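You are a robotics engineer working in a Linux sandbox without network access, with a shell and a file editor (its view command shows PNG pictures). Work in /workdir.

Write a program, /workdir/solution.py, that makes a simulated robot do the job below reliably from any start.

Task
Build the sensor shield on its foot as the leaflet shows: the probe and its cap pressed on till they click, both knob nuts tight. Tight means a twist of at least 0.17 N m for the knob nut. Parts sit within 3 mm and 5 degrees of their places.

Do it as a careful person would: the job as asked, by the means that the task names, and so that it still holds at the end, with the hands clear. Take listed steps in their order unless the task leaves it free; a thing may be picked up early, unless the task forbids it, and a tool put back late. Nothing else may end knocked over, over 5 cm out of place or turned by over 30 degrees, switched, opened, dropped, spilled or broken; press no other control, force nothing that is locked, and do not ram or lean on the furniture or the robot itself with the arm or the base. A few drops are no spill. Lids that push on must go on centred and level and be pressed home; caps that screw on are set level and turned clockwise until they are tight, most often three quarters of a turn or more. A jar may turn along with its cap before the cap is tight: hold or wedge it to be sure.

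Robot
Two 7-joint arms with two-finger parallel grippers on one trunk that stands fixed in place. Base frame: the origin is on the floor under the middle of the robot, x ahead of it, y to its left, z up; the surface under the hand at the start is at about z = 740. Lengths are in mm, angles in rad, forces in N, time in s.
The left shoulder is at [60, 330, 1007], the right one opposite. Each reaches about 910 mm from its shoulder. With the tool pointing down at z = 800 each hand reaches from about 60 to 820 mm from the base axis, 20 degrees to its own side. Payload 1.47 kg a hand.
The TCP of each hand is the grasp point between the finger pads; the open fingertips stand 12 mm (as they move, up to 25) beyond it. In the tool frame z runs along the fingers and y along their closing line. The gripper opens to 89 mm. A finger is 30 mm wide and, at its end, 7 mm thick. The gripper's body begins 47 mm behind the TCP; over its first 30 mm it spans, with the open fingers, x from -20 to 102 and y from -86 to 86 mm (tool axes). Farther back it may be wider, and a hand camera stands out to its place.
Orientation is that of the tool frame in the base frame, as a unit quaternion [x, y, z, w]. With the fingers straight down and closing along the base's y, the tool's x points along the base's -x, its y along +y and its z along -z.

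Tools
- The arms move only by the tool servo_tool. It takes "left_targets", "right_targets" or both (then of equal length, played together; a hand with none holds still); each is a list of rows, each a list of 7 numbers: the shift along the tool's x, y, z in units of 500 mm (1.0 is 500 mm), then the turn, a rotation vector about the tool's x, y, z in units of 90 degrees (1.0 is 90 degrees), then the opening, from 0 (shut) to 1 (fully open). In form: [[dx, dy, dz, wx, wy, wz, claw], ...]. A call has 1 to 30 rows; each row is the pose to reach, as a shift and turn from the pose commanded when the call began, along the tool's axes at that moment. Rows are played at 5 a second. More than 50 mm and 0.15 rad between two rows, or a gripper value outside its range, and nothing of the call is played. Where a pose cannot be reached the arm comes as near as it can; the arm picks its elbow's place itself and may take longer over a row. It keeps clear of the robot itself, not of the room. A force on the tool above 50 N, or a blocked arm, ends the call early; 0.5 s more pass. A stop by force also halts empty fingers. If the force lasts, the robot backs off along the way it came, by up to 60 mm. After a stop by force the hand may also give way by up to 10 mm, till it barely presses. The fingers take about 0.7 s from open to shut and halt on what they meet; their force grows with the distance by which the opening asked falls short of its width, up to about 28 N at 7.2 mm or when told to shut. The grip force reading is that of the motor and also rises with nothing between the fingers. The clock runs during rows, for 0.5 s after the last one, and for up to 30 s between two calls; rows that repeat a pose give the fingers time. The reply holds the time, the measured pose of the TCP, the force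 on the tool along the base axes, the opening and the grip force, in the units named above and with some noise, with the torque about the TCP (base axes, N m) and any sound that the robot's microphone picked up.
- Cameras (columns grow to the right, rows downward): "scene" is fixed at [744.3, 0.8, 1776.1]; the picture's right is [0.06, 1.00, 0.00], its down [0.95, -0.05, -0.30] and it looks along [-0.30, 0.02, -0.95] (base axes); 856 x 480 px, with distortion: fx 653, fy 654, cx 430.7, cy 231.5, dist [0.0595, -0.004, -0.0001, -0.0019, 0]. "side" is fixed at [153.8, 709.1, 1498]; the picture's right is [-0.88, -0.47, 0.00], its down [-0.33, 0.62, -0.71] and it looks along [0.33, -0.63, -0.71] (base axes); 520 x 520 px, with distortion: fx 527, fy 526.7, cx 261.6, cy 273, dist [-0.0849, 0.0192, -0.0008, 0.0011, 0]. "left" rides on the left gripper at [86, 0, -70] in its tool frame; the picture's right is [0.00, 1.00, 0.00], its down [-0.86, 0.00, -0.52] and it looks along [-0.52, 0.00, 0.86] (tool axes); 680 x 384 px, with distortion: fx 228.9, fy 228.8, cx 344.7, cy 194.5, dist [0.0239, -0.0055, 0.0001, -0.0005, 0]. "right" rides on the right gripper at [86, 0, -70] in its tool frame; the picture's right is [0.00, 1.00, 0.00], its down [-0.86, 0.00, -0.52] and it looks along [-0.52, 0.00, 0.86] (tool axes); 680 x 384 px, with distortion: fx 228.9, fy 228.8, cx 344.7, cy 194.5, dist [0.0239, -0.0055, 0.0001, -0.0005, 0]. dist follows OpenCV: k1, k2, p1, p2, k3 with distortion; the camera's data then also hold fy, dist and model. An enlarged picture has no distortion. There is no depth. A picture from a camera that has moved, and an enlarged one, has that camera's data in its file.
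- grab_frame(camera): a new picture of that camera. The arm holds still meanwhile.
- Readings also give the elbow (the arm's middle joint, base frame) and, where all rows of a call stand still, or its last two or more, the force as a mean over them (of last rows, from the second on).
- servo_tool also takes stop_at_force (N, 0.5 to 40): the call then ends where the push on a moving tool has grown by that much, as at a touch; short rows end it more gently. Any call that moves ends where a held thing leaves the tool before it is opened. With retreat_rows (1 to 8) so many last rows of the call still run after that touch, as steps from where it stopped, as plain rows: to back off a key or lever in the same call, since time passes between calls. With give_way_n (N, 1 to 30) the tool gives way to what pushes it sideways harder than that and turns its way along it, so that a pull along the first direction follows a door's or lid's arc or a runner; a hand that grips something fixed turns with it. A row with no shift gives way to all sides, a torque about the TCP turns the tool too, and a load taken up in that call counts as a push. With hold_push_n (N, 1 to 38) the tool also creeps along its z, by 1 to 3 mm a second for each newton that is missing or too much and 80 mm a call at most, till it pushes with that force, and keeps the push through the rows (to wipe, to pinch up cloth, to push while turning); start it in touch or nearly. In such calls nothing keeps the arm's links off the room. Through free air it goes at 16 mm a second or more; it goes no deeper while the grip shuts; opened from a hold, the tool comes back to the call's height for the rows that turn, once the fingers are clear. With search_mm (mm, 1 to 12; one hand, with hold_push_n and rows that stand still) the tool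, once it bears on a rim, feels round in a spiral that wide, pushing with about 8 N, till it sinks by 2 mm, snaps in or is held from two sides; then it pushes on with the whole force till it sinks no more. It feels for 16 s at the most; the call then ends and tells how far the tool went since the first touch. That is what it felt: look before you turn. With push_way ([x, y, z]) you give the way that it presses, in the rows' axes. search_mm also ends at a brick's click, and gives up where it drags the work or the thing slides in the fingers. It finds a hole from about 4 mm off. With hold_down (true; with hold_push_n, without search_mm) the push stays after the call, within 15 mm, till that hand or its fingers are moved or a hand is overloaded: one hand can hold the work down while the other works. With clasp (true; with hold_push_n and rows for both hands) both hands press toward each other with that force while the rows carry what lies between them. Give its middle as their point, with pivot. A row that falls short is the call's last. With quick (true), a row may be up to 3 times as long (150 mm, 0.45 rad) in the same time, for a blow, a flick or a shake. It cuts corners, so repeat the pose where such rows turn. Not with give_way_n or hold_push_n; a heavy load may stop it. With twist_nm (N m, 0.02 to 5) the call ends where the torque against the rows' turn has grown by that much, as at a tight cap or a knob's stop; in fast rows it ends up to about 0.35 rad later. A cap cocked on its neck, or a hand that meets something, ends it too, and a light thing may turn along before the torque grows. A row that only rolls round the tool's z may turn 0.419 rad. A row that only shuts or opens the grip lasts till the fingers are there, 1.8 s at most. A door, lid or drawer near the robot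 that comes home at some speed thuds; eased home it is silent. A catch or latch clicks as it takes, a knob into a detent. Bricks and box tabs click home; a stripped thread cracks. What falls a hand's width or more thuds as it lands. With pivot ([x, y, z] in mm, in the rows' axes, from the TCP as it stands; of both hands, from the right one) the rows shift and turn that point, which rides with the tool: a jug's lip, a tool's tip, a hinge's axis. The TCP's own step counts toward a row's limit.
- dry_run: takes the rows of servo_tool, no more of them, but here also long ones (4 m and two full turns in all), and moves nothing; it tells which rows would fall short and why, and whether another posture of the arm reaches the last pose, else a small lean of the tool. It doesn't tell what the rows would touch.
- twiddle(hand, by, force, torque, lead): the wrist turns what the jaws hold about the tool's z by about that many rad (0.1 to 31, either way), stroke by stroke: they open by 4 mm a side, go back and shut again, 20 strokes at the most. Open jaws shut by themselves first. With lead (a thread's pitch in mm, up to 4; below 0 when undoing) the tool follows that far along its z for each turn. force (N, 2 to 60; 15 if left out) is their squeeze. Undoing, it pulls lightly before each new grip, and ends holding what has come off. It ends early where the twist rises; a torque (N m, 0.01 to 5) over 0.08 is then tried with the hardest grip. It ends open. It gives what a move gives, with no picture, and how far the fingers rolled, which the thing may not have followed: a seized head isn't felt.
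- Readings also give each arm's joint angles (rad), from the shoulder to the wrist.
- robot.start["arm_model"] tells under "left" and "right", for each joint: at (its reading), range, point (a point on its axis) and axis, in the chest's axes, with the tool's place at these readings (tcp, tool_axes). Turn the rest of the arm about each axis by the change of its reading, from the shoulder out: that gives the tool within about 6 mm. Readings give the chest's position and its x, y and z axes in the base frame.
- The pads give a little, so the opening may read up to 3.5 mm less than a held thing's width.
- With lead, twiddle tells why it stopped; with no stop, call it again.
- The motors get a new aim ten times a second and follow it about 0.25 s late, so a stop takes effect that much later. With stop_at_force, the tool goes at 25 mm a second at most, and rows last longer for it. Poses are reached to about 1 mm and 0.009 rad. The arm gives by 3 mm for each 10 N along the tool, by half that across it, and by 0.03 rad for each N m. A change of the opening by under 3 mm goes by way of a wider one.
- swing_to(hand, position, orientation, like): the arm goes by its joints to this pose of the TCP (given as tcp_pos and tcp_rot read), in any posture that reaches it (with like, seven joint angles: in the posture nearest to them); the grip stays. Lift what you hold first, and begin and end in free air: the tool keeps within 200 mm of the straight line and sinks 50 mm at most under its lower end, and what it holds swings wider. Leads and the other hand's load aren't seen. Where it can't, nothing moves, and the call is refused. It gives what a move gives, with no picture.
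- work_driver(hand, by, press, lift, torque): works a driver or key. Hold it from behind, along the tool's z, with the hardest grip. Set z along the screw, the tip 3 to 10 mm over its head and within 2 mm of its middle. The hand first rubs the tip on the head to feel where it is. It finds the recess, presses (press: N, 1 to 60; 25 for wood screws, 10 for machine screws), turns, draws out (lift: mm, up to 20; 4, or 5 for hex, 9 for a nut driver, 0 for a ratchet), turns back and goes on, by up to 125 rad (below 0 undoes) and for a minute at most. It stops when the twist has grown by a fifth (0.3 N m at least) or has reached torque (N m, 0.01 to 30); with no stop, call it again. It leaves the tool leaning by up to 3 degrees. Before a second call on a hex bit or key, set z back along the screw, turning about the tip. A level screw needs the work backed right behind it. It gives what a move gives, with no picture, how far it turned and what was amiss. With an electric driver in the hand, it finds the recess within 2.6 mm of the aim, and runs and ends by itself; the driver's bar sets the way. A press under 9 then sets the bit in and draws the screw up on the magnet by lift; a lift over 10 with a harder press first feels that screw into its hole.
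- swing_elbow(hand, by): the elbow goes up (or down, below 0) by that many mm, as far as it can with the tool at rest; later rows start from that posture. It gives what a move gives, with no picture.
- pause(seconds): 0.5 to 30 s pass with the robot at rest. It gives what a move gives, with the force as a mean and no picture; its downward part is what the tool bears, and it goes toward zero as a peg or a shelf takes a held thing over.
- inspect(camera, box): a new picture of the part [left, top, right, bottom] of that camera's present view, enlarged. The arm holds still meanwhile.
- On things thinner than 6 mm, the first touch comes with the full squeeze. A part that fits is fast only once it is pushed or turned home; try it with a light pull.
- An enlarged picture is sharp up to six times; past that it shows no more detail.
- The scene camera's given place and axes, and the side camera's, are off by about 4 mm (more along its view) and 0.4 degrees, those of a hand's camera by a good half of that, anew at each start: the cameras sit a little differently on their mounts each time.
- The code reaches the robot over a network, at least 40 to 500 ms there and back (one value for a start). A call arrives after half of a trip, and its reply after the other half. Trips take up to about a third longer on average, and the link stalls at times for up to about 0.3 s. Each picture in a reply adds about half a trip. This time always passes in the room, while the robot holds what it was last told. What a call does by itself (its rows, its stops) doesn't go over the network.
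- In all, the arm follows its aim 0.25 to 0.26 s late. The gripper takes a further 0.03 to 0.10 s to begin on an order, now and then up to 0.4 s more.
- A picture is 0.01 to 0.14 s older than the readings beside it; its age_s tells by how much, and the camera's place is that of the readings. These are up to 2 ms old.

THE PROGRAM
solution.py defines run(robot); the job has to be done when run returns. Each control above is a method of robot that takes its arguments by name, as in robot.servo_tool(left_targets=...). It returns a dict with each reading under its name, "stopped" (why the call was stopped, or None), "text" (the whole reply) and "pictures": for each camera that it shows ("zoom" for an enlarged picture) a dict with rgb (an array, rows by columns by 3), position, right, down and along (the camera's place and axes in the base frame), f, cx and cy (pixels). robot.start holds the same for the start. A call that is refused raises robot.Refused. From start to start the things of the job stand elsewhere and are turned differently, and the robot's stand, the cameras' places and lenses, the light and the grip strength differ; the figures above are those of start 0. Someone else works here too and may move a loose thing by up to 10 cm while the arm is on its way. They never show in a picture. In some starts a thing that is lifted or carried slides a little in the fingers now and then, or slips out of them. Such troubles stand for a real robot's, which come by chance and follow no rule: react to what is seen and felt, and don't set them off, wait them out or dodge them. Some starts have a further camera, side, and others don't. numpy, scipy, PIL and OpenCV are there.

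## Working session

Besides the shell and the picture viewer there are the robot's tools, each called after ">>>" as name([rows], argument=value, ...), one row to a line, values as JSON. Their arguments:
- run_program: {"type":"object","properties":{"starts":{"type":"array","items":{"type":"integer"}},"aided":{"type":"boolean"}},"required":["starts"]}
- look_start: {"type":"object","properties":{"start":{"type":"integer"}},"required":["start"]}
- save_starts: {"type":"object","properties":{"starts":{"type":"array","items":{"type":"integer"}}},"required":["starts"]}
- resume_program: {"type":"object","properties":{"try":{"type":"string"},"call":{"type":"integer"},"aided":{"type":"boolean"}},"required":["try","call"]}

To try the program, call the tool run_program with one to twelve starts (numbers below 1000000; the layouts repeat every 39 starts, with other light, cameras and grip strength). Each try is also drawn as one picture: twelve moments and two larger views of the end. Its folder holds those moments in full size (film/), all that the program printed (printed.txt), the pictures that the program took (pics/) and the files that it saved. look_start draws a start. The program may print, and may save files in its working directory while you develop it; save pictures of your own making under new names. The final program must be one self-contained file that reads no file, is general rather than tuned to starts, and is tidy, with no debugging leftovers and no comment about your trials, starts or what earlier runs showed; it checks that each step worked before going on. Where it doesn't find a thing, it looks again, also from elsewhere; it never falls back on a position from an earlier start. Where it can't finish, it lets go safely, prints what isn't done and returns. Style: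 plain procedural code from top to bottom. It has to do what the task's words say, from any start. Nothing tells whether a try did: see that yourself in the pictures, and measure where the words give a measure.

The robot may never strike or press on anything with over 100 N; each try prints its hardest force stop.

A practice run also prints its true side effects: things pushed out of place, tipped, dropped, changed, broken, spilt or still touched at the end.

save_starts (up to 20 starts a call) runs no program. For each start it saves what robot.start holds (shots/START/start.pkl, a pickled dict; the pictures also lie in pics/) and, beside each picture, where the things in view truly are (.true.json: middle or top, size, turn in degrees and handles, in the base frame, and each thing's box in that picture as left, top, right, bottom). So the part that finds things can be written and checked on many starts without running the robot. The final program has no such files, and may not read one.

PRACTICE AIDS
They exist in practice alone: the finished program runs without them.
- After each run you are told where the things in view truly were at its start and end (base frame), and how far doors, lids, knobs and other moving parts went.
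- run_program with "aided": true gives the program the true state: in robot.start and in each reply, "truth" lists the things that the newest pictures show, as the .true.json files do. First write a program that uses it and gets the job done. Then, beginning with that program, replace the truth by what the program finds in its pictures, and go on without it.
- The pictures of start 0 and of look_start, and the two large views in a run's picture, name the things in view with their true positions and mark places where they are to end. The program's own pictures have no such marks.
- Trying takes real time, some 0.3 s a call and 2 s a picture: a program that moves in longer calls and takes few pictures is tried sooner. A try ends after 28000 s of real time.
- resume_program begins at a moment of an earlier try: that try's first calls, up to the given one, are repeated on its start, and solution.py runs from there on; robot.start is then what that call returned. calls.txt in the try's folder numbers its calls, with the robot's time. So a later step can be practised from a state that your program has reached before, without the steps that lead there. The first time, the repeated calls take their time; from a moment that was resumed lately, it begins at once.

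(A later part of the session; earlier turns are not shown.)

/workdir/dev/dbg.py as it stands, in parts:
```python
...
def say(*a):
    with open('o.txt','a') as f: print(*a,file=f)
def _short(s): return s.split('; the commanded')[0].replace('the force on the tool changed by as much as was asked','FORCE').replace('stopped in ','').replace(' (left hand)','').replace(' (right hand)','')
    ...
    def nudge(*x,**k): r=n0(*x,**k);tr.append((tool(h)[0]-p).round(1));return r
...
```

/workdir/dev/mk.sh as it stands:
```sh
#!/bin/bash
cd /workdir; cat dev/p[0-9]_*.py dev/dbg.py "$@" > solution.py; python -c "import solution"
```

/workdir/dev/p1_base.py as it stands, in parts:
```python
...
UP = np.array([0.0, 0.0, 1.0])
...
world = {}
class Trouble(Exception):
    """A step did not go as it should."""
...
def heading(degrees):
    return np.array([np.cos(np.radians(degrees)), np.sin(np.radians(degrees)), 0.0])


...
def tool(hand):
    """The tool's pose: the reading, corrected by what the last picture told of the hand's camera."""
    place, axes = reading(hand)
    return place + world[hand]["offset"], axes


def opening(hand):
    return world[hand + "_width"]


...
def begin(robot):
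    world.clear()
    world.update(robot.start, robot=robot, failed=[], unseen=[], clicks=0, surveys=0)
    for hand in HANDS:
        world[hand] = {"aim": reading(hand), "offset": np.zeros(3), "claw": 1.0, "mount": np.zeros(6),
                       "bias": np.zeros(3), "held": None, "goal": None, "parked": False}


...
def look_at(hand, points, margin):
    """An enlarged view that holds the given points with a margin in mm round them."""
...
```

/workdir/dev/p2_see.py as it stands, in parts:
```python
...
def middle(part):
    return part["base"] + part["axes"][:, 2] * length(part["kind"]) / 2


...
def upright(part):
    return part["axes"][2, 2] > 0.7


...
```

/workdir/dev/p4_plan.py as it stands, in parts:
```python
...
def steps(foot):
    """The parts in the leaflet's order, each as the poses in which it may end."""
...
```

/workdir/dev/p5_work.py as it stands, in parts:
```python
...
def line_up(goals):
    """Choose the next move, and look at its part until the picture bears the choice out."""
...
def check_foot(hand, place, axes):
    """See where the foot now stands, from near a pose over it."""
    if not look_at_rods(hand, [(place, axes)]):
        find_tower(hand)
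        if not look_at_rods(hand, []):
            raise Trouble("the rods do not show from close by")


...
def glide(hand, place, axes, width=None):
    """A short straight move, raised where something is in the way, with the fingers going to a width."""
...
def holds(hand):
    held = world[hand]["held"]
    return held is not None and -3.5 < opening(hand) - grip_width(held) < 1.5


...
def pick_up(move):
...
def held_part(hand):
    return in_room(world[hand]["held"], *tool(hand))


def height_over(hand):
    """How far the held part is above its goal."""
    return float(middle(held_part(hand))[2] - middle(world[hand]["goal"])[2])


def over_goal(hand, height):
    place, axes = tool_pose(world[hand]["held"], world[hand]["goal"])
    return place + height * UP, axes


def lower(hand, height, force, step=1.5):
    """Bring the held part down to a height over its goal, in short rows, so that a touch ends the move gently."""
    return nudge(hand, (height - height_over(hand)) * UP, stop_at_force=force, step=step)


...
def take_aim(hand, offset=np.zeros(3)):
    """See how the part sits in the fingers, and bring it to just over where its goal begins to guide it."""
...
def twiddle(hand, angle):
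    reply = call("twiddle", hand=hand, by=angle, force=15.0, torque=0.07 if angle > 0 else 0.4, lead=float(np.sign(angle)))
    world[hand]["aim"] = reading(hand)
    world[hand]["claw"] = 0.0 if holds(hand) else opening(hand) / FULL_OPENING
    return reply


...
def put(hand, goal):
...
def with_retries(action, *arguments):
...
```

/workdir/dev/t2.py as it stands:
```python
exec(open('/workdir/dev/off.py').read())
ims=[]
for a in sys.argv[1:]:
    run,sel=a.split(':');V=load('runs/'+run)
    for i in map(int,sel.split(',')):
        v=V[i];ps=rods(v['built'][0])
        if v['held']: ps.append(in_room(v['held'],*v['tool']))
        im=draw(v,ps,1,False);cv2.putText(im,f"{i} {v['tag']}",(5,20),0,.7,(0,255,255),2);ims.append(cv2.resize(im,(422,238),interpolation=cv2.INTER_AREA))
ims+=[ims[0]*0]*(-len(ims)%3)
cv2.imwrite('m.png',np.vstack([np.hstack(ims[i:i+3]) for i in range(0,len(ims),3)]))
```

```bash
cd /workdir; grep -vE "^(yielding|$)" runs/020_start8/o.txt | awk '/^do_step t7[0-9][0-9]/{f=1} /t8[5-9][0-9]/{f=0} f' | tail -32 | cut -c1-165; echo; grep -vE "^(yielding|$)" runs/020_start26/o.txt | awk '/t7[5-9][0-9] /{f=1} /t9[6-9][0-9] /{f=0} f' | grep -vE "^(settle|shift_foot)" | cut -c1-165 | head -50
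```

```text
peck t759 c533 v110 off [-0.6 -0.2 18. ] F [-0.1, 0.2, -0.1] w 12.8
thread_on t760 c534 v110 off [-0.3 -0.4  6.4] F [0.4, 0.4, 0.5] w 12.8
sits_right t763 c537 v111 True
do_step t763 c537 v111 checkpoint 15 built 16 real 1343
look_closely t772 c543 v112 spacer [ 590.6 -395.9  748. ] 0.61 -> spacer [ 591.3 -396.8  748. ] 0.67 n4
line_up t772 c543 v112 right spacer [ 591.3 -396.8  748. ] 0.67 way [285 -30   0  10] -> thread yaw -90 tilt -30 cost 3.4
seen_in_hand t780 c548 v113  d [-1.   0.2  0.5] rot [-0.  0. -0.] score 0.58 offset [ 0.93 -0.09  1.33]
pick_up t781 c549 v113 w 12.8 held [13.5  0.2 29.5]
   !! swing_to was refused: it found no way there; nothing moved
seen_in_hand t794 c558 v115  d [ 0.1 -0.   0.1] rot [ 0.  0. -0.] score 0.57 offset [0.72 0.15 0.91]
   > lower<peck<thread_on [803.3, 568] [581.2 -13.5 900.4] F [-0.2, 0.3, 0.6] T [-0.01, 0.01, -0.01] w 12.8 row 8: FORCE {}
   !! swing_to was refused: it found no way there; nothing moved
   !! swing_to was refused: it found no way there; nothing moved
seen_in_hand t816 c579 v117  d [ 0.  -0.   0.1] rot [ 0.  0. -0.] score 0.58 offset [0.55 0.21 0.96]
   > lower<peck<thread_on [822.0, 584] [580.9 -13.3 900.8] F [0.3, 0.0, 0.6] T [0.01, 0.02, -0.03] w 12.8 row 9: FORCE {}
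   !! swing_to was refused: it found no way there; nothing moved
   !! swing_to was refused: it found no way there; nothing moved
seen_in_hand t835 c595 v119  d [-0.1 -0.1 -0.2] rot [0. 0. 0.] score 0.54 offset [ 0.68 -0.07  1.28]
   > lower<peck<thread_on [839.4, 598] [581.2 -15.  900.2] F [-0.3, -0.1, 0.1] T [-0.04, -0.02, 0.02] w 12.8 row 9: FORCE {}
   !! swing_to was refused: it found no way there; nothing moved
   !! swing_to was refused: it found no way there; nothing moved
seen_in_hand t852 c609 v121  d [ 0. -0.  0.] rot [-0. -0. -0.] score 0.57 offset [1.02 0.1  1.05]
   > lower<peck<thread_on [862.2, 619] [580.7 -11.8 900.3] F [-0.1, 0.0, 0.8] T [0.01, -0.03, 0.03] w 12.8 row 9: FORCE {}
   !! swing_to was refused: it found no way there; nothing moved
   !! swing_to was refused: it found no way there; nothing moved
seen_in_hand t875 c630 v123  d [0.  0.  0.1] rot [0. 0. 0.] score 0.54 offset [ 0.66 -0.06  1.25]
   > lower<peck<thread_on [878.7, 632] [582.6 -12.9 900.4] F [-0.1, 0.2, 0.4] T [0.01, 0.01, 0.0] w 12.8 row 9: FORCE {}
   !! swing_to was refused: it found no way there; nothing moved
   !! swing_to was refused: it found no way there; nothing moved
seen_in_hand t892 c643 v125  d [ 0.  -0.   0.1] rot [-0. -0. -0.] score 0.56 offset [0.89 0.1  1.07]
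   > lower<peck<thread_on [901.5, 653] [579.6 -12.9 900.4] F [-0.7, 0.4, 0.5] T [0.02, 0.01, 0.03] w 12.8 row 9: FORCE {}
   !! swing_to was refused: it found no way there; nothing moved
   !! swing_to was refused: it found no way there; nothing moved
seen_in_hand t914 c664 v127  d [0.  0.  0.1] rot [-0. -0.  0.] score 0.56 offset [0.76 0.1  1.15]
   > lower<peck<thread_on [924.6, 674] [581.6 -16.1 899.1] F [-1.2, -1.0, -0.2] T [0.01, 0.01, 0.01] w 12.8 row 10: FORCE {}
   !! swing_to was refused: it found no way there; nothing moved
   !! swing_to was refused: it found no way there; nothing moved
seen_in_hand t938 c685 v129  d [ 0.  -0.   0.1] rot [ 0. -0. -0.] score 0.55 offset [ 0.8  -0.21  1.16]
   > lower<peck<thread_on [946.5, 694] [581.7 -10.6 900.8] F [0.2, -0.3, 0.1] T [-0.02, 0.02, 0.01] w 12.8 row 9: FORCE {}
   !! swing_to was refused: it found no way there; nothing moved
   !! swing_to was refused: it found no way there; nothing moved
 TROUBLE in peck [959.8, 704] the spacer does not go over the rod
 TROUBLE in thread_on [959.8, 704] the spacer does not go over the rod
   > lower<set_down<put [969.0, 710] [449.7 -47.  782.7] F [0.0, -0.9, -0.2] T [0.02, -0.01, -0.01] w 12.8 row 12: FORCE {}
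```

```bash
cd /workdir; grep -vE "^(yielding|$)" runs/020_start8/o.txt | awk '/^line_up/{b=""} {b=b"\n"$0} /TROUBLE in peck/{print b}' | grep -E "line_up|pick_up|>" | cut -c1-150; python dev/t2.py 020_start26:113,115,117,121,127,129 020_start8:81,83,85,89,95,97
```

```text
line_up t674 c391 v80 left spacer [ 685.3 -166.1  748. ] 0.65 way [  0 -30   0  10] -> thread yaw 90 tilt -30 cost 3.5
pick_up t686 c398 v81 w 14.1 held [13.4 -0.1 29.8]
shift_foot t700 c405 v82  [-0.22 -0.25] -0.05 -> [529.99  71.47] 89.9
   > lower<peck<thread_on [713.2, 412] [529.7 104.6 898.8] F [-0.1, 0.2, 0.9] T [0.01, 0.02, 0.0] w 12.6 row 8: FORCE {}
shift_foot t720 c415 v84  [ 0.13 -0.06] -0.00 -> [530.12  71.41] 89.9
   > lower<peck<thread_on [736.9, 425] [529.9 104.4 899.2] F [-0.2, 0.2, 1.6] T [0.03, -0.01, 0.0] w 12.6 row 8: FORCE {}
shift_foot t743 c428 v86  [ 0.09 -0.28] 0.05 -> [530.21  71.13] 90.0
   > lower<peck<thread_on [764.2, 442] [529.7 107.3 898.5] F [-0.2, -0.1, 0.6] T [0.01, 0.02, 0.0] w 12.6 row 8: FORCE {}
shift_foot t766 c445 v88  [-0.25  0.41] -0.09 -> [529.96  71.54] 89.9
   > lower<peck<thread_on [776.2, 452] [529.9 104.9 898.4] F [-0.6, -0.6, 0.7] T [0.01, 0.02, -0.02] w 12.6 row 9: FORCE {}
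shift_foot t778 c455 v90  [-0.06  0.25] 0.00 -> [529.9   71.79] 89.9
   > lower<peck<thread_on [787.2, 461] [528.  106.7 898.7] F [0.4, -0.3, 0.1] T [0.0, 0.02, 0.02] w 12.6 row 8: FORCE {}
shift_foot t791 c465 v92  [0.22 0.09] 0.05 -> [530.12  71.88] 89.9
   > lower<peck<thread_on [797.1, 469] [531.  106.2 898.6] F [0.6, -0.3, -0.1] T [-0.01, 0.01, 0.02] w 12.6 row 8: FORCE {}
shift_foot t800 c472 v94  [-0.15 -0.25] -0.05 -> [529.96  71.63] 89.9
   > lower<peck<thread_on [812.2, 482] [530.  108.7 898.6] F [0.5, 0.3, 0.9] T [0.0, 0.03, -0.02] w 12.6 row 8: FORCE {}
shift_foot t815 c485 v96  [0.03 0.47] -0.05 -> [529.99  72.09] 89.8
   > lower<peck<thread_on [829.5, 497] [529.9 104.4 898.5] F [-0.2, -0.4, 0.3] T [0.01, 0.01, -0.01] w 12.6 row 9: FORCE {}
shift_foot t836 c500 v98  [ 0.06 -0.59] 0.09 -> [530.05  71.5 ] 89.9
```

View /workdir/m.png

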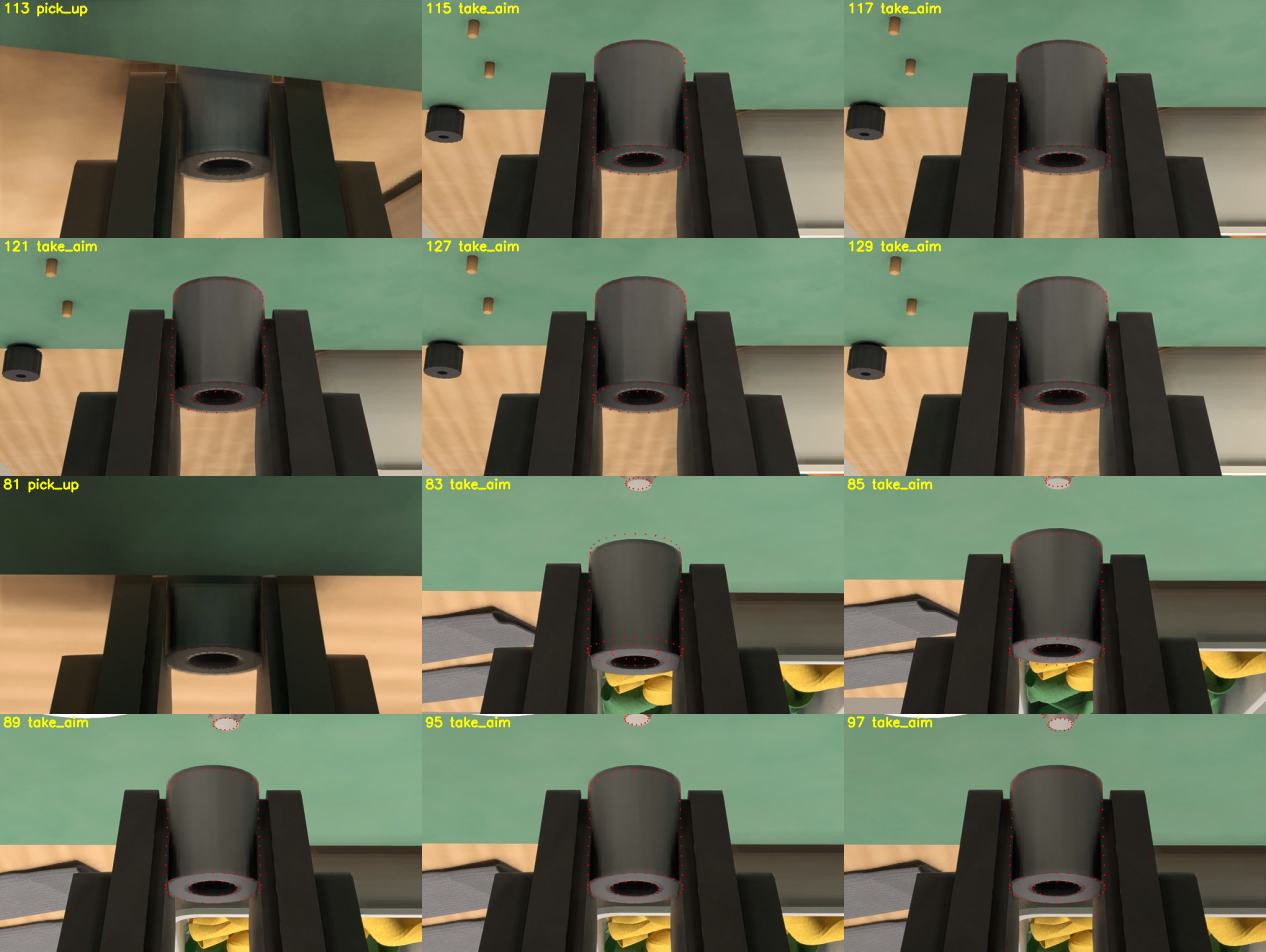

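```bash
cd /workdir; cat > dev/x6.py <<'EOF'
def _st(hand,tag,r=None):
    say(f"  {tag}: h {height_over(hand):.1f} F {world[hand+'_wrist_force']} T {world[hand+'_torque']} w {opening(hand)}",_short((r or {}).get('stopped') or '')[:60],(r or {}).get('heard') or '',(r or {}).get('fingers rolled',''))
def _roll(hand,a,**k):
    r=nudge(hand,np.zeros(3),-a*UP,rest=2,**k);return r
_say=say
def screw_on(hand):
    global say
    arm=world[hand];rng=np.random.default_rng(int(world['robot'].start['right_tcp_pos'][0]*10))
    trials=[(0,0,7),(0,0,7),(0,0,18),(0,.9,7),(2,0,7),(3.5,0,7),(5,0,7),(7,0,7),(10,0,7),(0,0,7)]
    trials=[trials[i] for i in rng.permutation(len(trials))]
    for tilt,off,force in trials:
        take_aim(hand)
        d=heading(rng.uniform(0,360));spin=np.radians(tilt)*d;p,a=tool(hand);b=held_part(hand)['base']
        nudge(hand,off*d-np.cross(spin,b-p),spin,rest=2)
        say(f'TRIAL tilt {tilt} off {off} force {force} err',(held_part(hand)['base']-arm['goal']['base']).round(1))
        _st(hand,'lower',lower(hand,0,force))
        if height_over(hand)<8.2:
            _st(hand,'cw',_roll(hand,.8,twist_nm=.15))
            _st(hand,'ccw',_roll(hand,-.8,twist_nm=.3))
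            _st(hand,'ccw2',_roll(hand,-.4,twist_nm=.3))
        _st(hand,'lift',nudge(hand,14*UP,stop_at_force=1.5,step=1.5))
        for k in range(3):
            if height_over(hand)>14 and holds(hand): break
            _st(hand,'undo',twiddle(hand,-5.0))
            if holds(hand): _st(hand,'lift',nudge(hand,14*UP,stop_at_force=1.5,step=1.5))
        if not(height_over(hand)>14 and holds(hand)):
            say('STUCK');look_at(hand,middle(arm['goal'])+7*UP,25)
            _st(hand,'tw+',twiddle(hand,5.0));_st(hand,'undo',twiddle(hand,-12.0))
            if not holds(hand): raise Trouble('stuck')
            nudge(hand,14*UP)
        nudge(hand,8*UP);check_foot(hand,*over_goal(hand,30));glide(hand,*over_goal(hand,arm['goal']['entry']+12))
    raise Trouble('done')
def _run(robot):
    begin(robot)
    try:
        with_retries(get_bearings)
        world['parts']=[p for p in world['parts'] if p['kind']!='nut' or upright(p)]
        move=line_up(steps(world['built'][0])[17][1]);pick_up(move);put(move['hand'],move['goal'])
    except Trouble as t: print('Stopped',t)
EOF
dev/mk.sh dev/x6.py
```

```text
(no output)
```

>>> run_program(starts=[27,28,32,29,31,12], aided=true)

```text
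start 27: the program ran to its end; ended at 339 s after 149 calls; force stops 0; side effects: rs nut1 is still touched; picture: runs/021_start27/film.png
truly, at the start (base frame, mm): shield spacer middle [224.0, 104.0, 748.0], turned -123.0 degrees; shield spacer middle [306.0, -438.0, 746.0], turned 3.0 degrees; louvre ring middle [318.0, 119.0, 763.0], turned -76.0 degrees; shield spacer middle [584.0, -321.0, 748.0], turned 116.0 degrees; shield spacer middle [466.0, -419.0, 759.0], turned 123.0 degrees; louvre ring middle [335.0, 285.0, 763.0], turned -90.0 degrees; shield spacer middle [338.0, -416.0, 759.0], turned -30.0 degrees; shield spacer middle [227.0, -166.0, 748.0], turned 112.0 degrees; louvre ring middle [485.0, 135.0, 763.0], turned -90.0 degrees; shield spacer middle [431.0, -450.0, 748.0], turned 96.0 degrees; shield spacer middle [334.0, -58.0, 759.0], turned 61.0 degrees; louvre ring middle [485.0, 285.0, 763.0], turned -90.0 degrees; shield spacer middle [367.0, -201.0, 759.0], turned 62.0 degrees; shield spacer middle [256.0, -244.0, 759.0], turned 15.0 degrees; shield roof middle [480.0, -200.0, 764.0], turned -90.0 degrees; temperature probe middle [558.0, -1.0, 775.0], turned -87.0 degrees
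truly, at the end (base frame, mm): shield spacer middle [224.0, 104.0, 748.0], turned -123.0 degrees; shield spacer middle [306.0, -438.0, 746.0], turned 3.0 degrees; louvre ring middle [311.0, 120.0, 763.0], turned -81.0 degrees; shield spacer middle [584.0, -321.0, 748.0], turned 116.0 degrees; shield spacer middle [466.0, -419.0, 759.0], turned 123.0 degrees; louvre ring middle [335.0, 285.0, 763.0], turned -90.0 degrees; shield spacer middle [338.0, -416.0, 759.0], turned -30.0 degrees; shield spacer middle [227.0, -166.0, 748.0], turned 112.0 degrees; louvre ring middle [480.0, 159.0, 763.0], turned -106.0 degrees; shield spacer middle [431.0, -450.0, 748.0], turned 96.0 degrees; shield spacer middle [334.0, -58.0, 759.0], turned 61.0 degrees; louvre ring middle [485.0, 285.0, 763.0], turned -90.0 degrees; shield spacer middle [367.0, -201.0, 759.0], turned 62.0 degrees; shield spacer middle [256.0, -244.0, 759.0], turned 15.0 degrees; shield roof middle [480.0, -200.0, 764.0], turned -90.0 degrees; temperature probe middle [558.0, -1.0, 775.0], turned -87.0 degrees
Stopped the nut has shifted too far in the fingers

start 28: the program ran to its end; ended at 190 s after 99 calls; force stops 0; side effects: rs nut1 is still touched; picture: runs/021_start28/film.png
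truly, at the start (base frame, mm): shield spacer middle [632.0, 123.0, 759.0], turned 170.0 degrees; shield spacer middle [659.0, -88.0, 759.0], turned -24.0 degrees; louvre ring middle [435.0, 285.0, 763.0], turned -90.0 degrees; shield spacer middle [367.0, -66.0, 759.0], turned 33.0 degrees; shield spacer middle [459.0, 204.0, 759.0], turned -141.0 degrees; louvre ring middle [435.0, 435.0, 763.0], turned -90.0 degrees; shield spacer middle [332.0, -155.0, 748.0], turned -145.0 degrees; shield spacer middle [478.0, 26.0, 759.0], turned -72.0 degrees; louvre ring middle [585.0, 285.0, 763.0], turned -90.0 degrees; shield spacer middle [443.0, 103.0, 759.0], turned -91.0 degrees; shield spacer middle [487.0, -36.0, 759.0], turned -110.0 degrees; louvre ring middle [585.0, 435.0, 763.0], turned -90.0 degrees; shield spacer middle [334.0, -217.0, 748.0], turned -135.0 degrees; shield spacer middle [374.0, -289.0, 748.0], turned -112.0 degrees; shield roof middle [580.0, -50.0, 764.0], turned -90.0 degrees; temperature probe middle [331.0, 330.0, 764.0], turned 91.0 degrees
truly, at the end (base frame, mm): shield spacer middle [632.0, 123.0, 759.0], turned 170.0 degrees; shield spacer middle [659.0, -88.0, 759.0], turned -24.0 degrees; louvre ring middle [435.0, 285.0, 763.0], turned -90.0 degrees; shield spacer middle [367.0, -66.0, 759.0], turned 33.0 degrees; shield spacer middle [459.0, 204.0, 759.0], turned -141.0 degrees; louvre ring middle [435.0, 435.0, 763.0], turned -90.0 degrees; shield spacer middle [332.0, -155.0, 748.0], turned -145.0 degrees; shield spacer middle [478.0, 26.0, 759.0], turned -72.0 degrees; louvre ring middle [585.0, 285.0, 763.0], turned -90.0 degrees; shield spacer middle [443.0, 103.0, 759.0], turned -91.0 degrees; shield spacer middle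 [487.0, -36.0, 759.0], turned -110.0 degrees; louvre ring middle [585.0, 435.0, 763.0], turned -90.0 degrees; shield spacer middle [334.0, -217.0, 748.0], turned -135.0 degrees; shield spacer middle [374.0, -289.0, 748.0], turned -112.0 degrees; shield roof middle [580.0, -50.0, 764.0], turned -90.0 degrees; temperature probe middle [331.0, 330.0, 764.0], turned 91.0 degrees
Stopped the nut has shifted too far in the fingers

start 32: the program ran to its end; ended at 213 s after 108 calls; force stops 0; side effects: rs nut0 is still touched; picture: runs/021_start32/film.png
truly, at the start (base frame, mm): shield spacer middle [612.0, 187.0, 759.0], turned 151.0 degrees; shield spacer middle [382.0, -291.0, 748.0], turned 50.0 degrees; louvre ring middle [435.0, 285.0, 763.0], turned -90.0 degrees; shield spacer middle [620.0, 55.0, 759.0], turned -118.0 degrees; shield spacer middle [331.0, 139.0, 748.0], turned -52.0 degrees; louvre ring middle [435.0, 435.0, 763.0], turned -90.0 degrees; shield spacer middle [342.0, -281.0, 748.0], turned 99.0 degrees; shield spacer middle [703.0, -113.0, 748.0], turned -140.0 degrees; louvre ring middle [585.0, 285.0, 763.0], turned -90.0 degrees; shield spacer middle [702.0, -145.0, 748.0], turned -14.0 degrees; shield spacer middle [339.0, -72.0, 748.0], turned -168.0 degrees; louvre ring middle [585.0, 435.0, 763.0], turned -90.0 degrees; shield spacer middle [329.0, 101.0, 748.0], turned -103.0 degrees; shield spacer middle [438.0, 67.0, 759.0], turned -119.0 degrees; shield roof middle [580.0, -50.0, 764.0], turned -90.0 degrees; temperature probe middle [341.0, -17.0, 764.0], turned -137.0 degrees
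truly, at the end (base frame, mm): shield spacer middle [612.0, 187.0, 759.0], turned 151.0 degrees; shield spacer middle [382.0, -291.0, 748.0], turned 50.0 degrees; louvre ring middle [435.0, 285.0, 763.0], turned -90.0 degrees; shield spacer middle [620.0, 55.0, 759.0], turned -118.0 degrees; shield spacer middle [331.0, 139.0, 748.0], turned -52.0 degrees; louvre ring middle [435.0, 435.0, 763.0], turned -90.0 degrees; shield spacer middle [342.0, -281.0, 748.0], turned 99.0 degrees; shield spacer middle [703.0, -113.0, 748.0], turned -140.0 degrees; louvre ring middle [585.0, 285.0, 763.0], turned -90.0 degrees; shield spacer middle [702.0, -145.0, 748.0], turned -14.0 degrees; shield spacer middle [339.0, -72.0, 748.0], turned -168.0 degrees; louvre ring middle [585.0, 435.0, 763.0], turned -90.0 degrees; shield spacer middle [329.0, 101.0, 748.0], turned -103.0 degrees; shield spacer middle [438.0, 67.0, 759.0], turned -119.0 degrees; shield roof middle [580.0, -50.0, 764.0], turned -90.0 degrees; temperature probe middle [341.0, -17.0, 764.0], turned -137.0 degrees
Stopped the nut has shifted too far in the fingers

start 29: the program ran to its end; ended at 517 s after 179 calls; force stops 0; side effects: rs nut0 is still touched; picture: runs/021_start29/film.png
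truly, at the start (base frame, mm): shield spacer middle [542.0, -416.0, 759.0], turned 89.0 degrees; shield spacer middle [383.0, -267.0, 748.0], turned 86.0 degrees; louvre ring middle [485.0, 135.0, 763.0], turned -90.0 degrees; shield spacer middle [374.0, -319.0, 748.0], turned -76.0 degrees; shield spacer middle [382.0, 97.0, 748.0], turned 144.0 degrees; louvre ring middle [485.0, 285.0, 763.0], turned -90.0 degrees; shield spacer middle [573.0, -438.0, 746.0], turned 4.0 degrees; shield spacer middle [680.0, -81.0, 759.0], turned 104.0 degrees; louvre ring middle [636.0, 123.0, 763.0], turned 162.0 degrees; shield spacer middle [644.0, -337.0, 759.0], turned 1.0 degrees; shield spacer middle [681.0, -15.0, 759.0], turned 91.0 degrees; louvre ring middle [635.0, 285.0, 763.0], turned -90.0 degrees; shield spacer middle [385.0, -192.0, 748.0], turned 50.0 degrees; shield spacer middle [579.0, -120.0, 759.0], turned -6.0 degrees; shield roof middle [630.0, -200.0, 764.0], turned -90.0 degrees; temperature probe middle [714.0, -27.0, 775.0], turned 107.0 degrees
truly, at the end (base frame, mm): shield spacer middle [542.0, -416.0, 759.0], turned 89.0 degrees; shield spacer middle [383.0, -267.0, 748.0], turned 86.0 degrees; louvre ring middle [485.0, 135.0, 763.0], turned -90.0 degrees; shield spacer middle [374.0, -319.0, 748.0], turned -76.0 degrees; shield spacer middle [382.0, 97.0, 748.0], turned 144.0 degrees; louvre ring middle [485.0, 285.0, 763.0], turned -90.0 degrees; shield spacer middle [573.0, -438.0, 746.0], turned 4.0 degrees; shield spacer middle [680.0, -81.0, 759.0], turned 104.0 degrees; louvre ring middle [636.0, 123.0, 763.0], turned 162.0 degrees; shield spacer middle [644.0, -337.0, 759.0], turned 1.0 degrees; shield spacer middle [681.0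, -15.0, 759.0], turned 91.0 degrees; louvre ring middle [635.0, 285.0, 763.0], turned -90.0 degrees; shield spacer middle [385.0, -192.0, 748.0], turned 50.0 degrees; shield spacer middle [579.0, -120.0, 759.0], turned -6.0 degrees; shield roof middle [630.0, -200.0, 764.0], turned -90.0 degrees; temperature probe middle [714.0, -27.0, 775.0], turned 107.0 degrees
Stopped stuck

start 31: the program ran to its end; ended at 342 s after 125 calls; force stops 0; side effects: rs nut1 is still touched; picture: runs/021_start31/film.png
truly, at the start (base frame, mm): shield spacer middle [381.0, 71.0, 748.0], turned 129.0 degrees; shield spacer middle [705.0, -15.0, 759.0], turned -42.0 degrees; louvre ring middle [485.0, 185.0, 763.0], turned -90.0 degrees; shield spacer middle [618.0, 100.0, 759.0], turned 10.0 degrees; shield spacer middle [558.0, -390.0, 748.0], turned -110.0 degrees; louvre ring middle [485.0, 335.0, 763.0], turned -90.0 degrees; shield spacer middle [415.0, 77.0, 759.0], turned -79.0 degrees; shield spacer middle [412.0, -180.0, 759.0], turned -167.0 degrees; louvre ring middle [635.0, 185.0, 763.0], turned -90.0 degrees; shield spacer middle [383.0, -283.0, 748.0], turned -48.0 degrees; shield spacer middle [381.0, -16.0, 746.0], turned -97.0 degrees; louvre ring middle [635.0, 335.0, 763.0], turned -90.0 degrees; shield spacer middle [378.0, -70.0, 748.0], turned -141.0 degrees; shield spacer middle [498.0, -68.0, 759.0], turned -8.0 degrees; shield roof middle [630.0, -150.0, 764.0], turned -90.0 degrees; temperature probe middle [540.0, -94.0, 775.0], turned -84.0 degrees
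truly, at the end (base frame, mm): shield spacer middle [381.0, 71.0, 748.0], turned 129.0 degrees; shield spacer middle [705.0, -15.0, 759.0], turned -42.0 degrees; louvre ring middle [485.0, 185.0, 763.0], turned -90.0 degrees; shield spacer middle [605.0, 128.0, 759.0], turned -20.0 degrees; shield spacer middle [558.0, -390.0, 748.0], turned -110.0 degrees; louvre ring middle [485.0, 335.0, 763.0], turned -90.0 degrees; shield spacer middle [415.0, 77.0, 759.0], turned -79.0 degrees; shield spacer middle [412.0, -180.0, 759.0], turned -167.0 degrees; louvre ring middle [635.0, 185.0, 763.0], turned -90.0 degrees; shield spacer middle [383.0, -283.0, 748.0], turned -48.0 degrees; shield spacer middle [381.0, -16.0, 746.0], turned -97.0 degrees; louvre ring middle [635.0, 335.0, 763.0], turned -90.0 degrees; shield spacer middle [378.0, -70.0, 748.0], turned -141.0 degrees; shield spacer middle [498.0, -68.0, 759.0], turned -8.0 degrees; shield roof middle [630.0, -150.0, 764.0], turned -90.0 degrees; temperature probe middle [540.0, -94.0, 775.0], turned -84.0 degrees
Stopped the nut has shifted too far in the fingers

start 12: the program ran to its end; ended at 273 s after 90 calls; force stops 0; side effects: rs nut1 is still touched; picture: runs/021_start12/film.png
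truly, at the start (base frame, mm): shield spacer middle [434.0, -46.0, 759.0], turned -176.0 degrees; shield spacer middle [360.0, 125.0, 759.0], turned -54.0 degrees; louvre ring middle [385.0, 235.0, 763.0], turned -90.0 degrees; shield spacer middle [278.0, -221.0, 748.0], turned 75.0 degrees; shield spacer middle [280.0, 26.0, 746.0], turned -91.0 degrees; louvre ring middle [385.0, 385.0, 763.0], turned -90.0 degrees; shield spacer middle [628.0, -168.0, 748.0], turned -14.0 degrees; shield spacer middle [395.0, 108.0, 759.0], turned 43.0 degrees; louvre ring middle [535.0, 235.0, 763.0], turned -90.0 degrees; shield spacer middle [275.0, -156.0, 748.0], turned -68.0 degrees; shield spacer middle [604.0, -319.0, 759.0], turned -105.0 degrees; louvre ring middle [535.0, 385.0, 763.0], turned -90.0 degrees; shield spacer middle [379.0, -341.0, 746.0], turned -7.0 degrees; shield spacer middle [277.0, -20.0, 746.0], turned -98.0 degrees; shield roof middle [530.0, -100.0, 764.0], turned -90.0 degrees; temperature probe middle [368.0, -116.0, 775.0], turned 177.0 degrees
truly, at the end (base frame, mm): shield spacer middle [434.0, -46.0, 759.0], turned -176.0 degrees; shield spacer middle [360.0, 125.0, 759.0], turned -54.0 degrees; louvre ring middle [385.0, 235.0, 763.0], turned -90.0 degrees; shield spacer middle [278.0, -221.0, 748.0], turned 75.0 degrees; shield spacer middle [280.0, 26.0, 746.0], turned -91.0 degrees; louvre ring middle [385.0, 385.0, 763.0], turned -90.0 degrees; shield spacer middle [628.0, -168.0, 748.0], turned -14.0 degrees; shield spacer middle [395.0, 108.0, 759.0], turned 43.0 degrees; louvre ring middle [535.0, 235.0, 763.0], turned -90.0 degrees; shield spacer middle [275.0, -156.0, 748.0], turned -68.0 degrees; shield spacer middle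 [604.0, -319.0, 759.0], turned -105.0 degrees; louvre ring middle [535.0, 385.0, 763.0], turned -90.0 degrees; shield spacer middle [379.0, -341.0, 746.0], turned -7.0 degrees; shield spacer middle [277.0, -20.0, 746.0], turned -98.0 degrees; shield roof middle [530.0, -100.0, 764.0], turned -90.0 degrees; temperature probe middle [368.0, -116.0, 775.0], turned 177.0 degrees
Stopped stuck
```

```bash
cd /workdir; for s in 27 28 32 29 31 12; do echo == $s; grep -E "^(TRIAL|STUCK|  [a-z]+[2+]?: h)" runs/021_start$s/o.txt | sed -e 's/the twist at the wrist rose to the torque asked for/TWIST/; s/the torque grew by the amount asked/TQ/; s/, /,/g' | cut -c1-105; done
```

```text
== 27
TRIAL tilt 0 off 0 force 7 err [ 0.2 -0.  13.3]
  lower: h 6.4 F [0.3,0.0,1.1] T [-0.02,0.0,-0.03] w 22.8 row 8: FORCE  
  cw: h 6.2 F [-0.5,0.5,-0.1] T [0.04,0.01,0.02] w 22.8   
  ccw: h 6.4 F [0.7,0.1,0.3] T [-0.02,0.0,0.0] w 22.8   
  ccw2: h 6.5 F [-0.1,0.3,-0.2] T [0.01,-0.03,-0.01] w 22.8   
  lift: h 20.6 F [-0.4,-0.8,0.6] T [0.0,0.0,-0.01] w 22.8   
TRIAL tilt 0 off 0 force 18 err [ 0.1  0.1 12.8]
  lower: h 6.1 F [-4.2,-2.9,12.9] T [-0.15,0.12,-0.03] w 22.8   
  cw: h 6.0 F [-4.6,-5.1,10.1] T [-0.12,0.09,0.02] w 22.8   
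  ccw: h 6.1 F [-3.1,-2.8,11.2] T [-0.1,0.1,0.0] w 22.8   
  ccw2: h 6.2 F [-4.1,-4.2,11.6] T [-0.12,0.09,-0.02] w 22.8   
  lift: h 6.3 F [0.3,0.5,0.5] T [-0.03,-0.01,0.0] w 22.8 row 3: FORCE  
  undo: h 12.2 F [0.6,0.0,-1.0] T [-0.03,-0.03,0.01] w 22.4 it has come off its thread and is still held 
  lift: h 26.0 F [0.0,1.0,0.0] T [0.01,-0.01,0.01] w 22.4   
TRIAL tilt 2 off 0 force 7 err [ 0.1  0.1 12.7]
  lower: h 7.1 F [-0.1,0.2,-0.3] T [-0.07,-0.04,0.01] w 22.4 row 8: FORCE  
  cw: h 6.9 F [-3.4,1.2,-0.4] T [0.02,0.12,0.02] w 22.4   
  ccw: h 7.1 F [-2.5,0.8,0.1] T [-0.01,0.04,0.01] w 22.4   
  ccw2: h 7.5 F [-0.5,3.1,-1.1] T [0.04,0.01,0.0] w 22.4   
  lift: h 21.4 F [0.0,0.2,-0.2] T [-0.01,0.0,0.02] w 22.4   
TRIAL tilt 0 off 0 force 7 err [ 0.3  0.  12.9]
  lower: h 6.6 F [-1.1,-0.2,0.4] T [0.09,0.0,-0.04] w 22.4 row 9: FORCE  
  cw: h 6.5 F [1.4,3.3,-1.0] T [0.12,-0.06,-0.01] w 22.0   
  ccw: h 6.7 F [-0.5,0.8,-0.2] T [0.01,-0.04,-0.02] w 22.0   
  ccw2: h 6.7 F [0.6,-0.7,-0.5] T [-0.01,-0.02,0.01] w 22.0   
  lift: h 20.1 F [-0.1,0.0,0.3] T [0.0,0.01,-0.01] w 22.0   
TRIAL tilt 7 off 0 force 7 err [ 0.  -0.4 13.8]
  lower: h 6.8 F [0.4,-0.5,0.4] T [0.01,-0.02,0.01] w 22.0 row 8: FORCE  
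  cw: h 7.7 F [3.3,2.9,-0.6] T [0.09,-0.08,0.03] w 21.5   
  ccw: h 7.3 F [-4.6,1.1,1.6] T [0.07,0.1,0.0] w 21.5   
  ccw2: h 7.1 F [-5.2,-1.5,2.0] T [0.06,0.19,-0.02] w 21.5   
  lift: h 7.3 F [-3.5,-1.2,1.1] T [-0.01,0.11,-0.03] w 21.5 row 3: FORCE  
  undo: h 9.5 F [-0.1,0.8,-0.4] T [-0.01,0.02,0.04] w 32.5 it turns too hard,or the strokes slip,at about
  undo: h 20.6 F [0.3,1.2,0.2] T [0.0,0.01,-0.02] w 23.4 it has come off its thread and is still held  -4
  lift: h 34.6 F [0.0,-0.3,0.0] T [0.01,0.04,0.05] w 23.4   
== 28
TRIAL tilt 0 off 0 force 18 err [ 0.3  0.1 13. ]
  lower: h 5.2 F [1.9,0.3,6.5] T [-0.06,-0.05,0.0] w 22.2   
  cw: h 4.8 F [1.9,-0.6,5.3] T [-0.1,0.03,-0.01] w 22.2   
  ccw: h 4.9 F [0.7,-2.1,6.7] T [-0.13,-0.01,0.0] w 22.2   
  ccw2: h 4.9 F [-1.3,-2.3,8.1] T [-0.01,-0.02,-0.01] w 22.2   
  lift: h 4.9 F [3.5,0.1,0.3] T [0.0,-0.04,0.01] w 22.2 row 4: FORCE  
  undo: h 10.2 F [0.3,0.1,0.1] T [-0.02,-0.02,-0.01] w 22.2 it has come off its thread and is still held 
  lift: h 24.7 F [-0.1,0.0,-0.1] T [0.01,-0.01,-0.02] w 22.2   
TRIAL tilt 0 off 0 force 7 err [-0.4  0.8 13.1]
  lower: h 7.3 F [-0.6,0.2,0.2] T [0.03,0.0,0.0] w 22.2 row 9: FORCE  
  cw: h 7.4 F [-0.4,0.1,0.1] T [-0.01,0.01,-0.01] w 22.2   
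  ccw: h 7.3 F [-1.0,0.3,-0.3] T [-0.01,0.0,0.01] w 22.2   
  ccw2: h 7.4 F [0.8,0.2,0.4] T [0.01,-0.01,-0.02] w 22.2   
  lift: h 21.6 F [-0.4,-0.1,-0.4] T [-0.02,-0.02,0.01] w 22.2   
== 32
TRIAL tilt 2 off 0 force 7 err [ 0.5  1.1 13.2]
  lower: h 8.3 F [-0.5,-1.5,0.8] T [-0.03,0.01,-0.04] w 22.8 row 8: FORCE  
  lift: h 21.9 F [-0.2,-0.4,-0.2] T [-0.01,0.01,0.0] w 22.8   
TRIAL tilt 0 off 0 force 7 err [-0.1 -0.8 12.8]
  lower: h 5.9 F [0.3,0.0,1.5] T [0.02,-0.09,-0.03] w 22.8 row 9: FORCE  
  cw: h 5.8 F [1.0,-0.3,0.5] T [0.02,0.02,0.0] w 22.8   
  ccw: h 6.0 F [-0.9,-0.6,-0.1] T [-0.03,-0.01,0.01] w 22.8   
  ccw2: h 6.1 F [0.3,0.2,-0.4] T [-0.02,0.03,-0.01] w 22.8   
  lift: h 20.6 F [-0.2,-0.2,0.4] T [0.01,0.0,0.03] w 22.8   
TRIAL tilt 3.5 off 0 force 7 err [-0.1 -0.4 12.3]
  lower: h 6.6 F [-0.2,0.0,1.0] T [-0.06,-0.05,-0.04] w 22.8 row 9: FORCE  
  cw: h 6.5 F [1.0,0.9,0.4] T [0.01,-0.07,0.01] w 22.8   
  ccw: h 6.9 F [-0.7,0.0,0.3] T [0.03,0.03,0.0] w 22.8   
  ccw2: h 7.2 F [0.2,2.3,0.7] T [0.05,0.0,0.0] w 22.8   
  lift: h 9.4 F [0.2,0.7,1.8] T [0.06,-0.04,-0.02] w 22.8 row 3: FORCE  
  undo: h 14.6 F [-0.6,-0.2,0.3] T [-0.04,0.02,0.0] w 21.1 it has come off its thread and is still held  
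  lift: h 28.8 F [0.7,-0.4,-0.2] T [-0.02,0.01,-0.01] w 21.1   
== 29
TRIAL tilt 2 off 0 force 7 err [-0.1  0.2 13.7]
  lower: h 5.6 F [0.8,0.8,0.0] T [0.06,0.18,-0.02] w 21.1 row 10: FORCE  
  cw: h 5.5 F [2.3,2.3,-0.4] T [0.14,-0.1,-0.02] w 21.1   
  ccw: h 5.6 F [-2.4,2.2,0.2] T [0.08,0.21,0.04] w 21.6   
  ccw2: h 5.7 F [0.8,3.2,-0.5] T [0.02,-0.05,0.01] w 21.6   
  lift: h 7.0 F [-0.6,0.6,0.7] T [0.03,0.01,0.03] w 21.6 row 3: FORCE  
  undo: h 13.4 F [0.3,0.5,0.3] T [-0.02,-0.04,0.01] w 21.2 it has come off its thread and is still held  
  lift: h 26.5 F [0.3,-0.2,0.2] T [0.03,-0.02,0.02] w 21.2   
TRIAL tilt 0 off 0 force 7 err [ 0.  -0.1 12.7]
  lower: h 6.1 F [-2.2,-2.1,1.8] T [-0.07,0.0,0.0] w 21.2 row 9: FORCE  
  cw: h 6.0 F [-1.9,-2.5,0.1] T [0.01,-0.01,0.03] w 21.2   
  ccw: h 6.1 F [-0.9,0.1,2.9] T [0.01,-0.02,0.02] w 21.2   
  ccw2: h 6.1 F [0.0,-0.2,2.5] T [-0.01,0.02,0.03] w 21.2   
  lift: h 20.3 F [0.6,0.1,-0.2] T [-0.01,-0.02,0.01] w 21.2   
TRIAL tilt 7 off 0 force 7 err [-0.  -0.6 13.3]
  lower: h 7.5 F [0.3,0.3,0.5] T [0.03,0.09,0.01] w 21.2 row 9: FORCE  
  cw: h 7.7 F [1.7,5.8,-0.7] T [0.2,0.0,0.01] w 21.2   
  ccw: h 7.4 F [-1.9,1.0,-0.3] T [0.02,0.13,0.0] w 21.2   
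  ccw2: h 7.4 F [-2.1,-0.8,0.4] T [-0.01,0.13,0.01] w 21.2   
  lift: h 7.4 F [-0.9,-0.6,-1.1] T [0.01,0.1,-0.01] w 21.2 row 3: FORCE  
  undo: h 9.3 F [-0.1,0.3,-0.4] T [0.04,-0.01,-0.02] w 33.3 TWIST  -2.688
  undo: h 11.0 F [0.5,0.3,-0.2] T [-0.02,0.03,0.0] w 35.5 TWIST  -2.513
  undo: h 19.0 F [0.5,0.9,0.3] T [-0.03,-0.03,-0.01] w 21.6 it has come off its thread and is still held 
  lift: h 32.8 F [-0.4,0.5,-1.4] T [0.0,0.02,0.01] w 21.6   
TRIAL tilt 0 off 0.9 force 7 err [-0.4 -0.7 13. ]
  lower: h 9.8 F [1.7,0.5,0.3] T [0.04,-0.04,-0.01] w 21.6 row 7: FORCE  
  lift: h 23.0 F [0.4,0.0,0.1] T [-0.01,0.02,-0.01] w 21.6   
TRIAL tilt 3.5 off 0 force 7 err [-0.3 -0.4 13.8]
  lower: h 7.2 F [2.5,0.3,-0.2] T [-0.02,0.03,0.01] w 21.6 row 8: FORCE  
  cw: h 6.8 F [2.8,2.5,-1.8] T [0.1,-0.01,0.06] w 21.6   
  ccw: h 7.0 F [-4.1,-0.9,2.0] T [-0.02,0.1,0.01] w 21.1   
  ccw2: h 7.2 F [-4.5,-1.0,1.6] T [-0.06,0.14,0.0] w 21.1   
  lift: h 7.2 F [-1.6,0.5,0.5] T [0.03,0.03,0.0] w 21.1 row 2: FORCE  
  undo: h 12.5 F [1.0,0.4,0.1] T [-0.01,-0.02,-0.01] w 21.1 it has come off its thread and is still held 
  lift: h 26.4 F [0.3,-0.2,0.5] T [0.01,-0.02,-0.05] w 21.1   
TRIAL tilt 10 off 0 force 7 err [ 0.4 -0.1 13.3]
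  lower: h 8.6 F [0.3,0.5,0.3] T [0.0,-0.01,0.02] w 21.1 row 9: FORCE  
  lift: h 8.6 F [1.3,0.8,-1.0] T [0.01,0.03,0.0] w 21.1 row 1: FORCE  
  undo: h 11.7 F [0.5,-0.4,1.2] T [-0.02,0.02,0.0] w 0.0 the grip shut on nothing  -3.037
  undo: h 11.8 F [-0.9,0.5,0.8] T [0.01,-0.02,0.03] w 0.0 the jaws are shut,and hold nothing  0.0
  undo: h 11.8 F [-0.3,-0.9,0.1] T [-0.02,-0.03,-0.03] w 0.0 the jaws are shut,and hold nothing  0.0
STUCK
  tw+: h 11.1 F [-0.8,0.0,0.5] T [0.0,0.0,0.01] w 0.0 the jaws are shut,and hold nothing  0.0
  undo: h 11.1 F [0.0,0.0,0.6] T [0.04,-0.02,0.0] w 0.0 the jaws are shut,and hold nothing  0.0
== 31
TRIAL tilt 7 off 0 force 7 err [-0.3  0.9 14.3]
  lower: h 6.6 F [-0.4,0.8,-0.1] T [0.02,0.01,-0.01] w 22.3 row 10: FORCE  
  cw: h 6.4 F [-4.1,-3.3,1.6] T [-0.06,0.08,0.05] w 22.3   
  ccw: h 6.9 F [1.5,2.0,-0.3] T [0.03,-0.03,-0.02] w 22.3   
  ccw2: h 7.3 F [1.7,2.0,1.2] T [0.05,-0.05,-0.01] w 22.3   
  lift: h 7.0 F [0.8,1.9,0.4] T [0.03,-0.05,0.02] w 22.3 row 2: FORCE  
  undo: h 9.3 F [0.1,-0.1,0.0] T [-0.03,0.01,-0.02] w 34.9   -4.992
  undo: h 16.4 F [-0.8,0.5,0.3] T [0.0,-0.06,-0.04] w 23.4 it has come off its thread and is still held  
  lift: h 30.2 F [-0.4,-0.6,-1.1] T [0.0,-0.02,-0.03] w 23.4   
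TRIAL tilt 0 off 0 force 18 err [ 0.1  0.1 13.6]
  lower: h 6.3 F [-0.7,-0.5,7.3] T [-0.04,0.03,0.02] w 23.4   
  cw: h 5.9 F [0.9,0.5,6.9] T [0.0,0.0,0.02] w 23.0   
  ccw: h 5.7 F [-3.1,0.4,8.4] T [-0.02,0.09,0.0] w 23.0   
  ccw2: h 5.8 F [-2.2,1.3,7.3] T [0.01,0.08,0.0] w 23.0   
  lift: h 5.9 F [-0.3,1.2,0.7] T [0.04,0.01,0.01] w 23.0 row 4: FORCE  
  undo: h 6.0 F [0.3,-0.8,-0.8] T [0.01,0.01,0.0] w 35.1 TWIST  -1.658
  undo: h 12.9 F [1.2,0.1,0.1] T [0.06,0.03,0.01] w 21.5 it has come off its thread and is still held  -2
  lift: h 27.2 F [-0.4,0.1,0.4] T [-0.01,0.01,-0.01] w 21.5   
== 12
TRIAL tilt 0 off 0 force 7 err [ 0.   0.  13.1]
  lower: h 6.4 F [0.4,-0.3,0.3] T [-0.02,-0.06,0.02] w 21.2 row 9: FORCE  
  cw: h 6.2 F [1.1,0.0,0.0] T [0.1,0.02,-0.04] w 21.2   
  ccw: h 6.4 F [0.2,2.5,-0.2] T [-0.04,0.04,0.03] w 21.2   
  ccw2: h 6.4 F [0.6,0.6,-0.4] T [-0.01,0.02,-0.02] w 21.2   
  lift: h 20.0 F [-0.8,1.2,-0.1] T [0.01,0.0,0.0] w 21.2   
TRIAL tilt 10 off 0 force 7 err [-0.2  0.3 14.4]
  lower: h 6.9 F [0.9,-0.2,1.0] T [-0.03,0.1,0.0] w 21.2 row 9: FORCE  
  cw: h 7.5 F [2.1,6.0,0.2] T [0.23,0.02,0.03] w 21.2   
  ccw: h 7.0 F [-2.6,1.0,0.2] T [0.06,0.17,0.01] w 21.2   
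  ccw2: h 7.0 F [-5.0,-3.4,2.2] T [-0.13,0.22,-0.01] w 21.2   
  lift: h 7.0 F [-2.8,-1.2,-0.1] T [-0.06,0.15,-0.01] w 21.2 row 3: FORCE  
  undo: h 9.2 F [0.1,0.8,-0.4] T [-0.02,0.05,-0.01] w 32.4   -4.992
  undo: h 12.3 F [-0.4,-0.7,0.2] T [0.0,-0.02,0.01] w 35.9   -4.992
  undo: h 17.9 F [0.0,0.2,0.2] T [0.03,0.0,0.0] w 0.0 the grip shut on nothing  -3.56
STUCK
  tw+: h 18.1 F [0.6,-0.5,0.8] T [0.01,0.01,0.0] w 0.0 the jaws are shut,and hold nothing  0.0
  undo: h 18.1 F [-0.4,1.2,0.5] T [0.0,0.0,-0.01] w 0.0 the jaws are shut,and hold nothing  0.0
```

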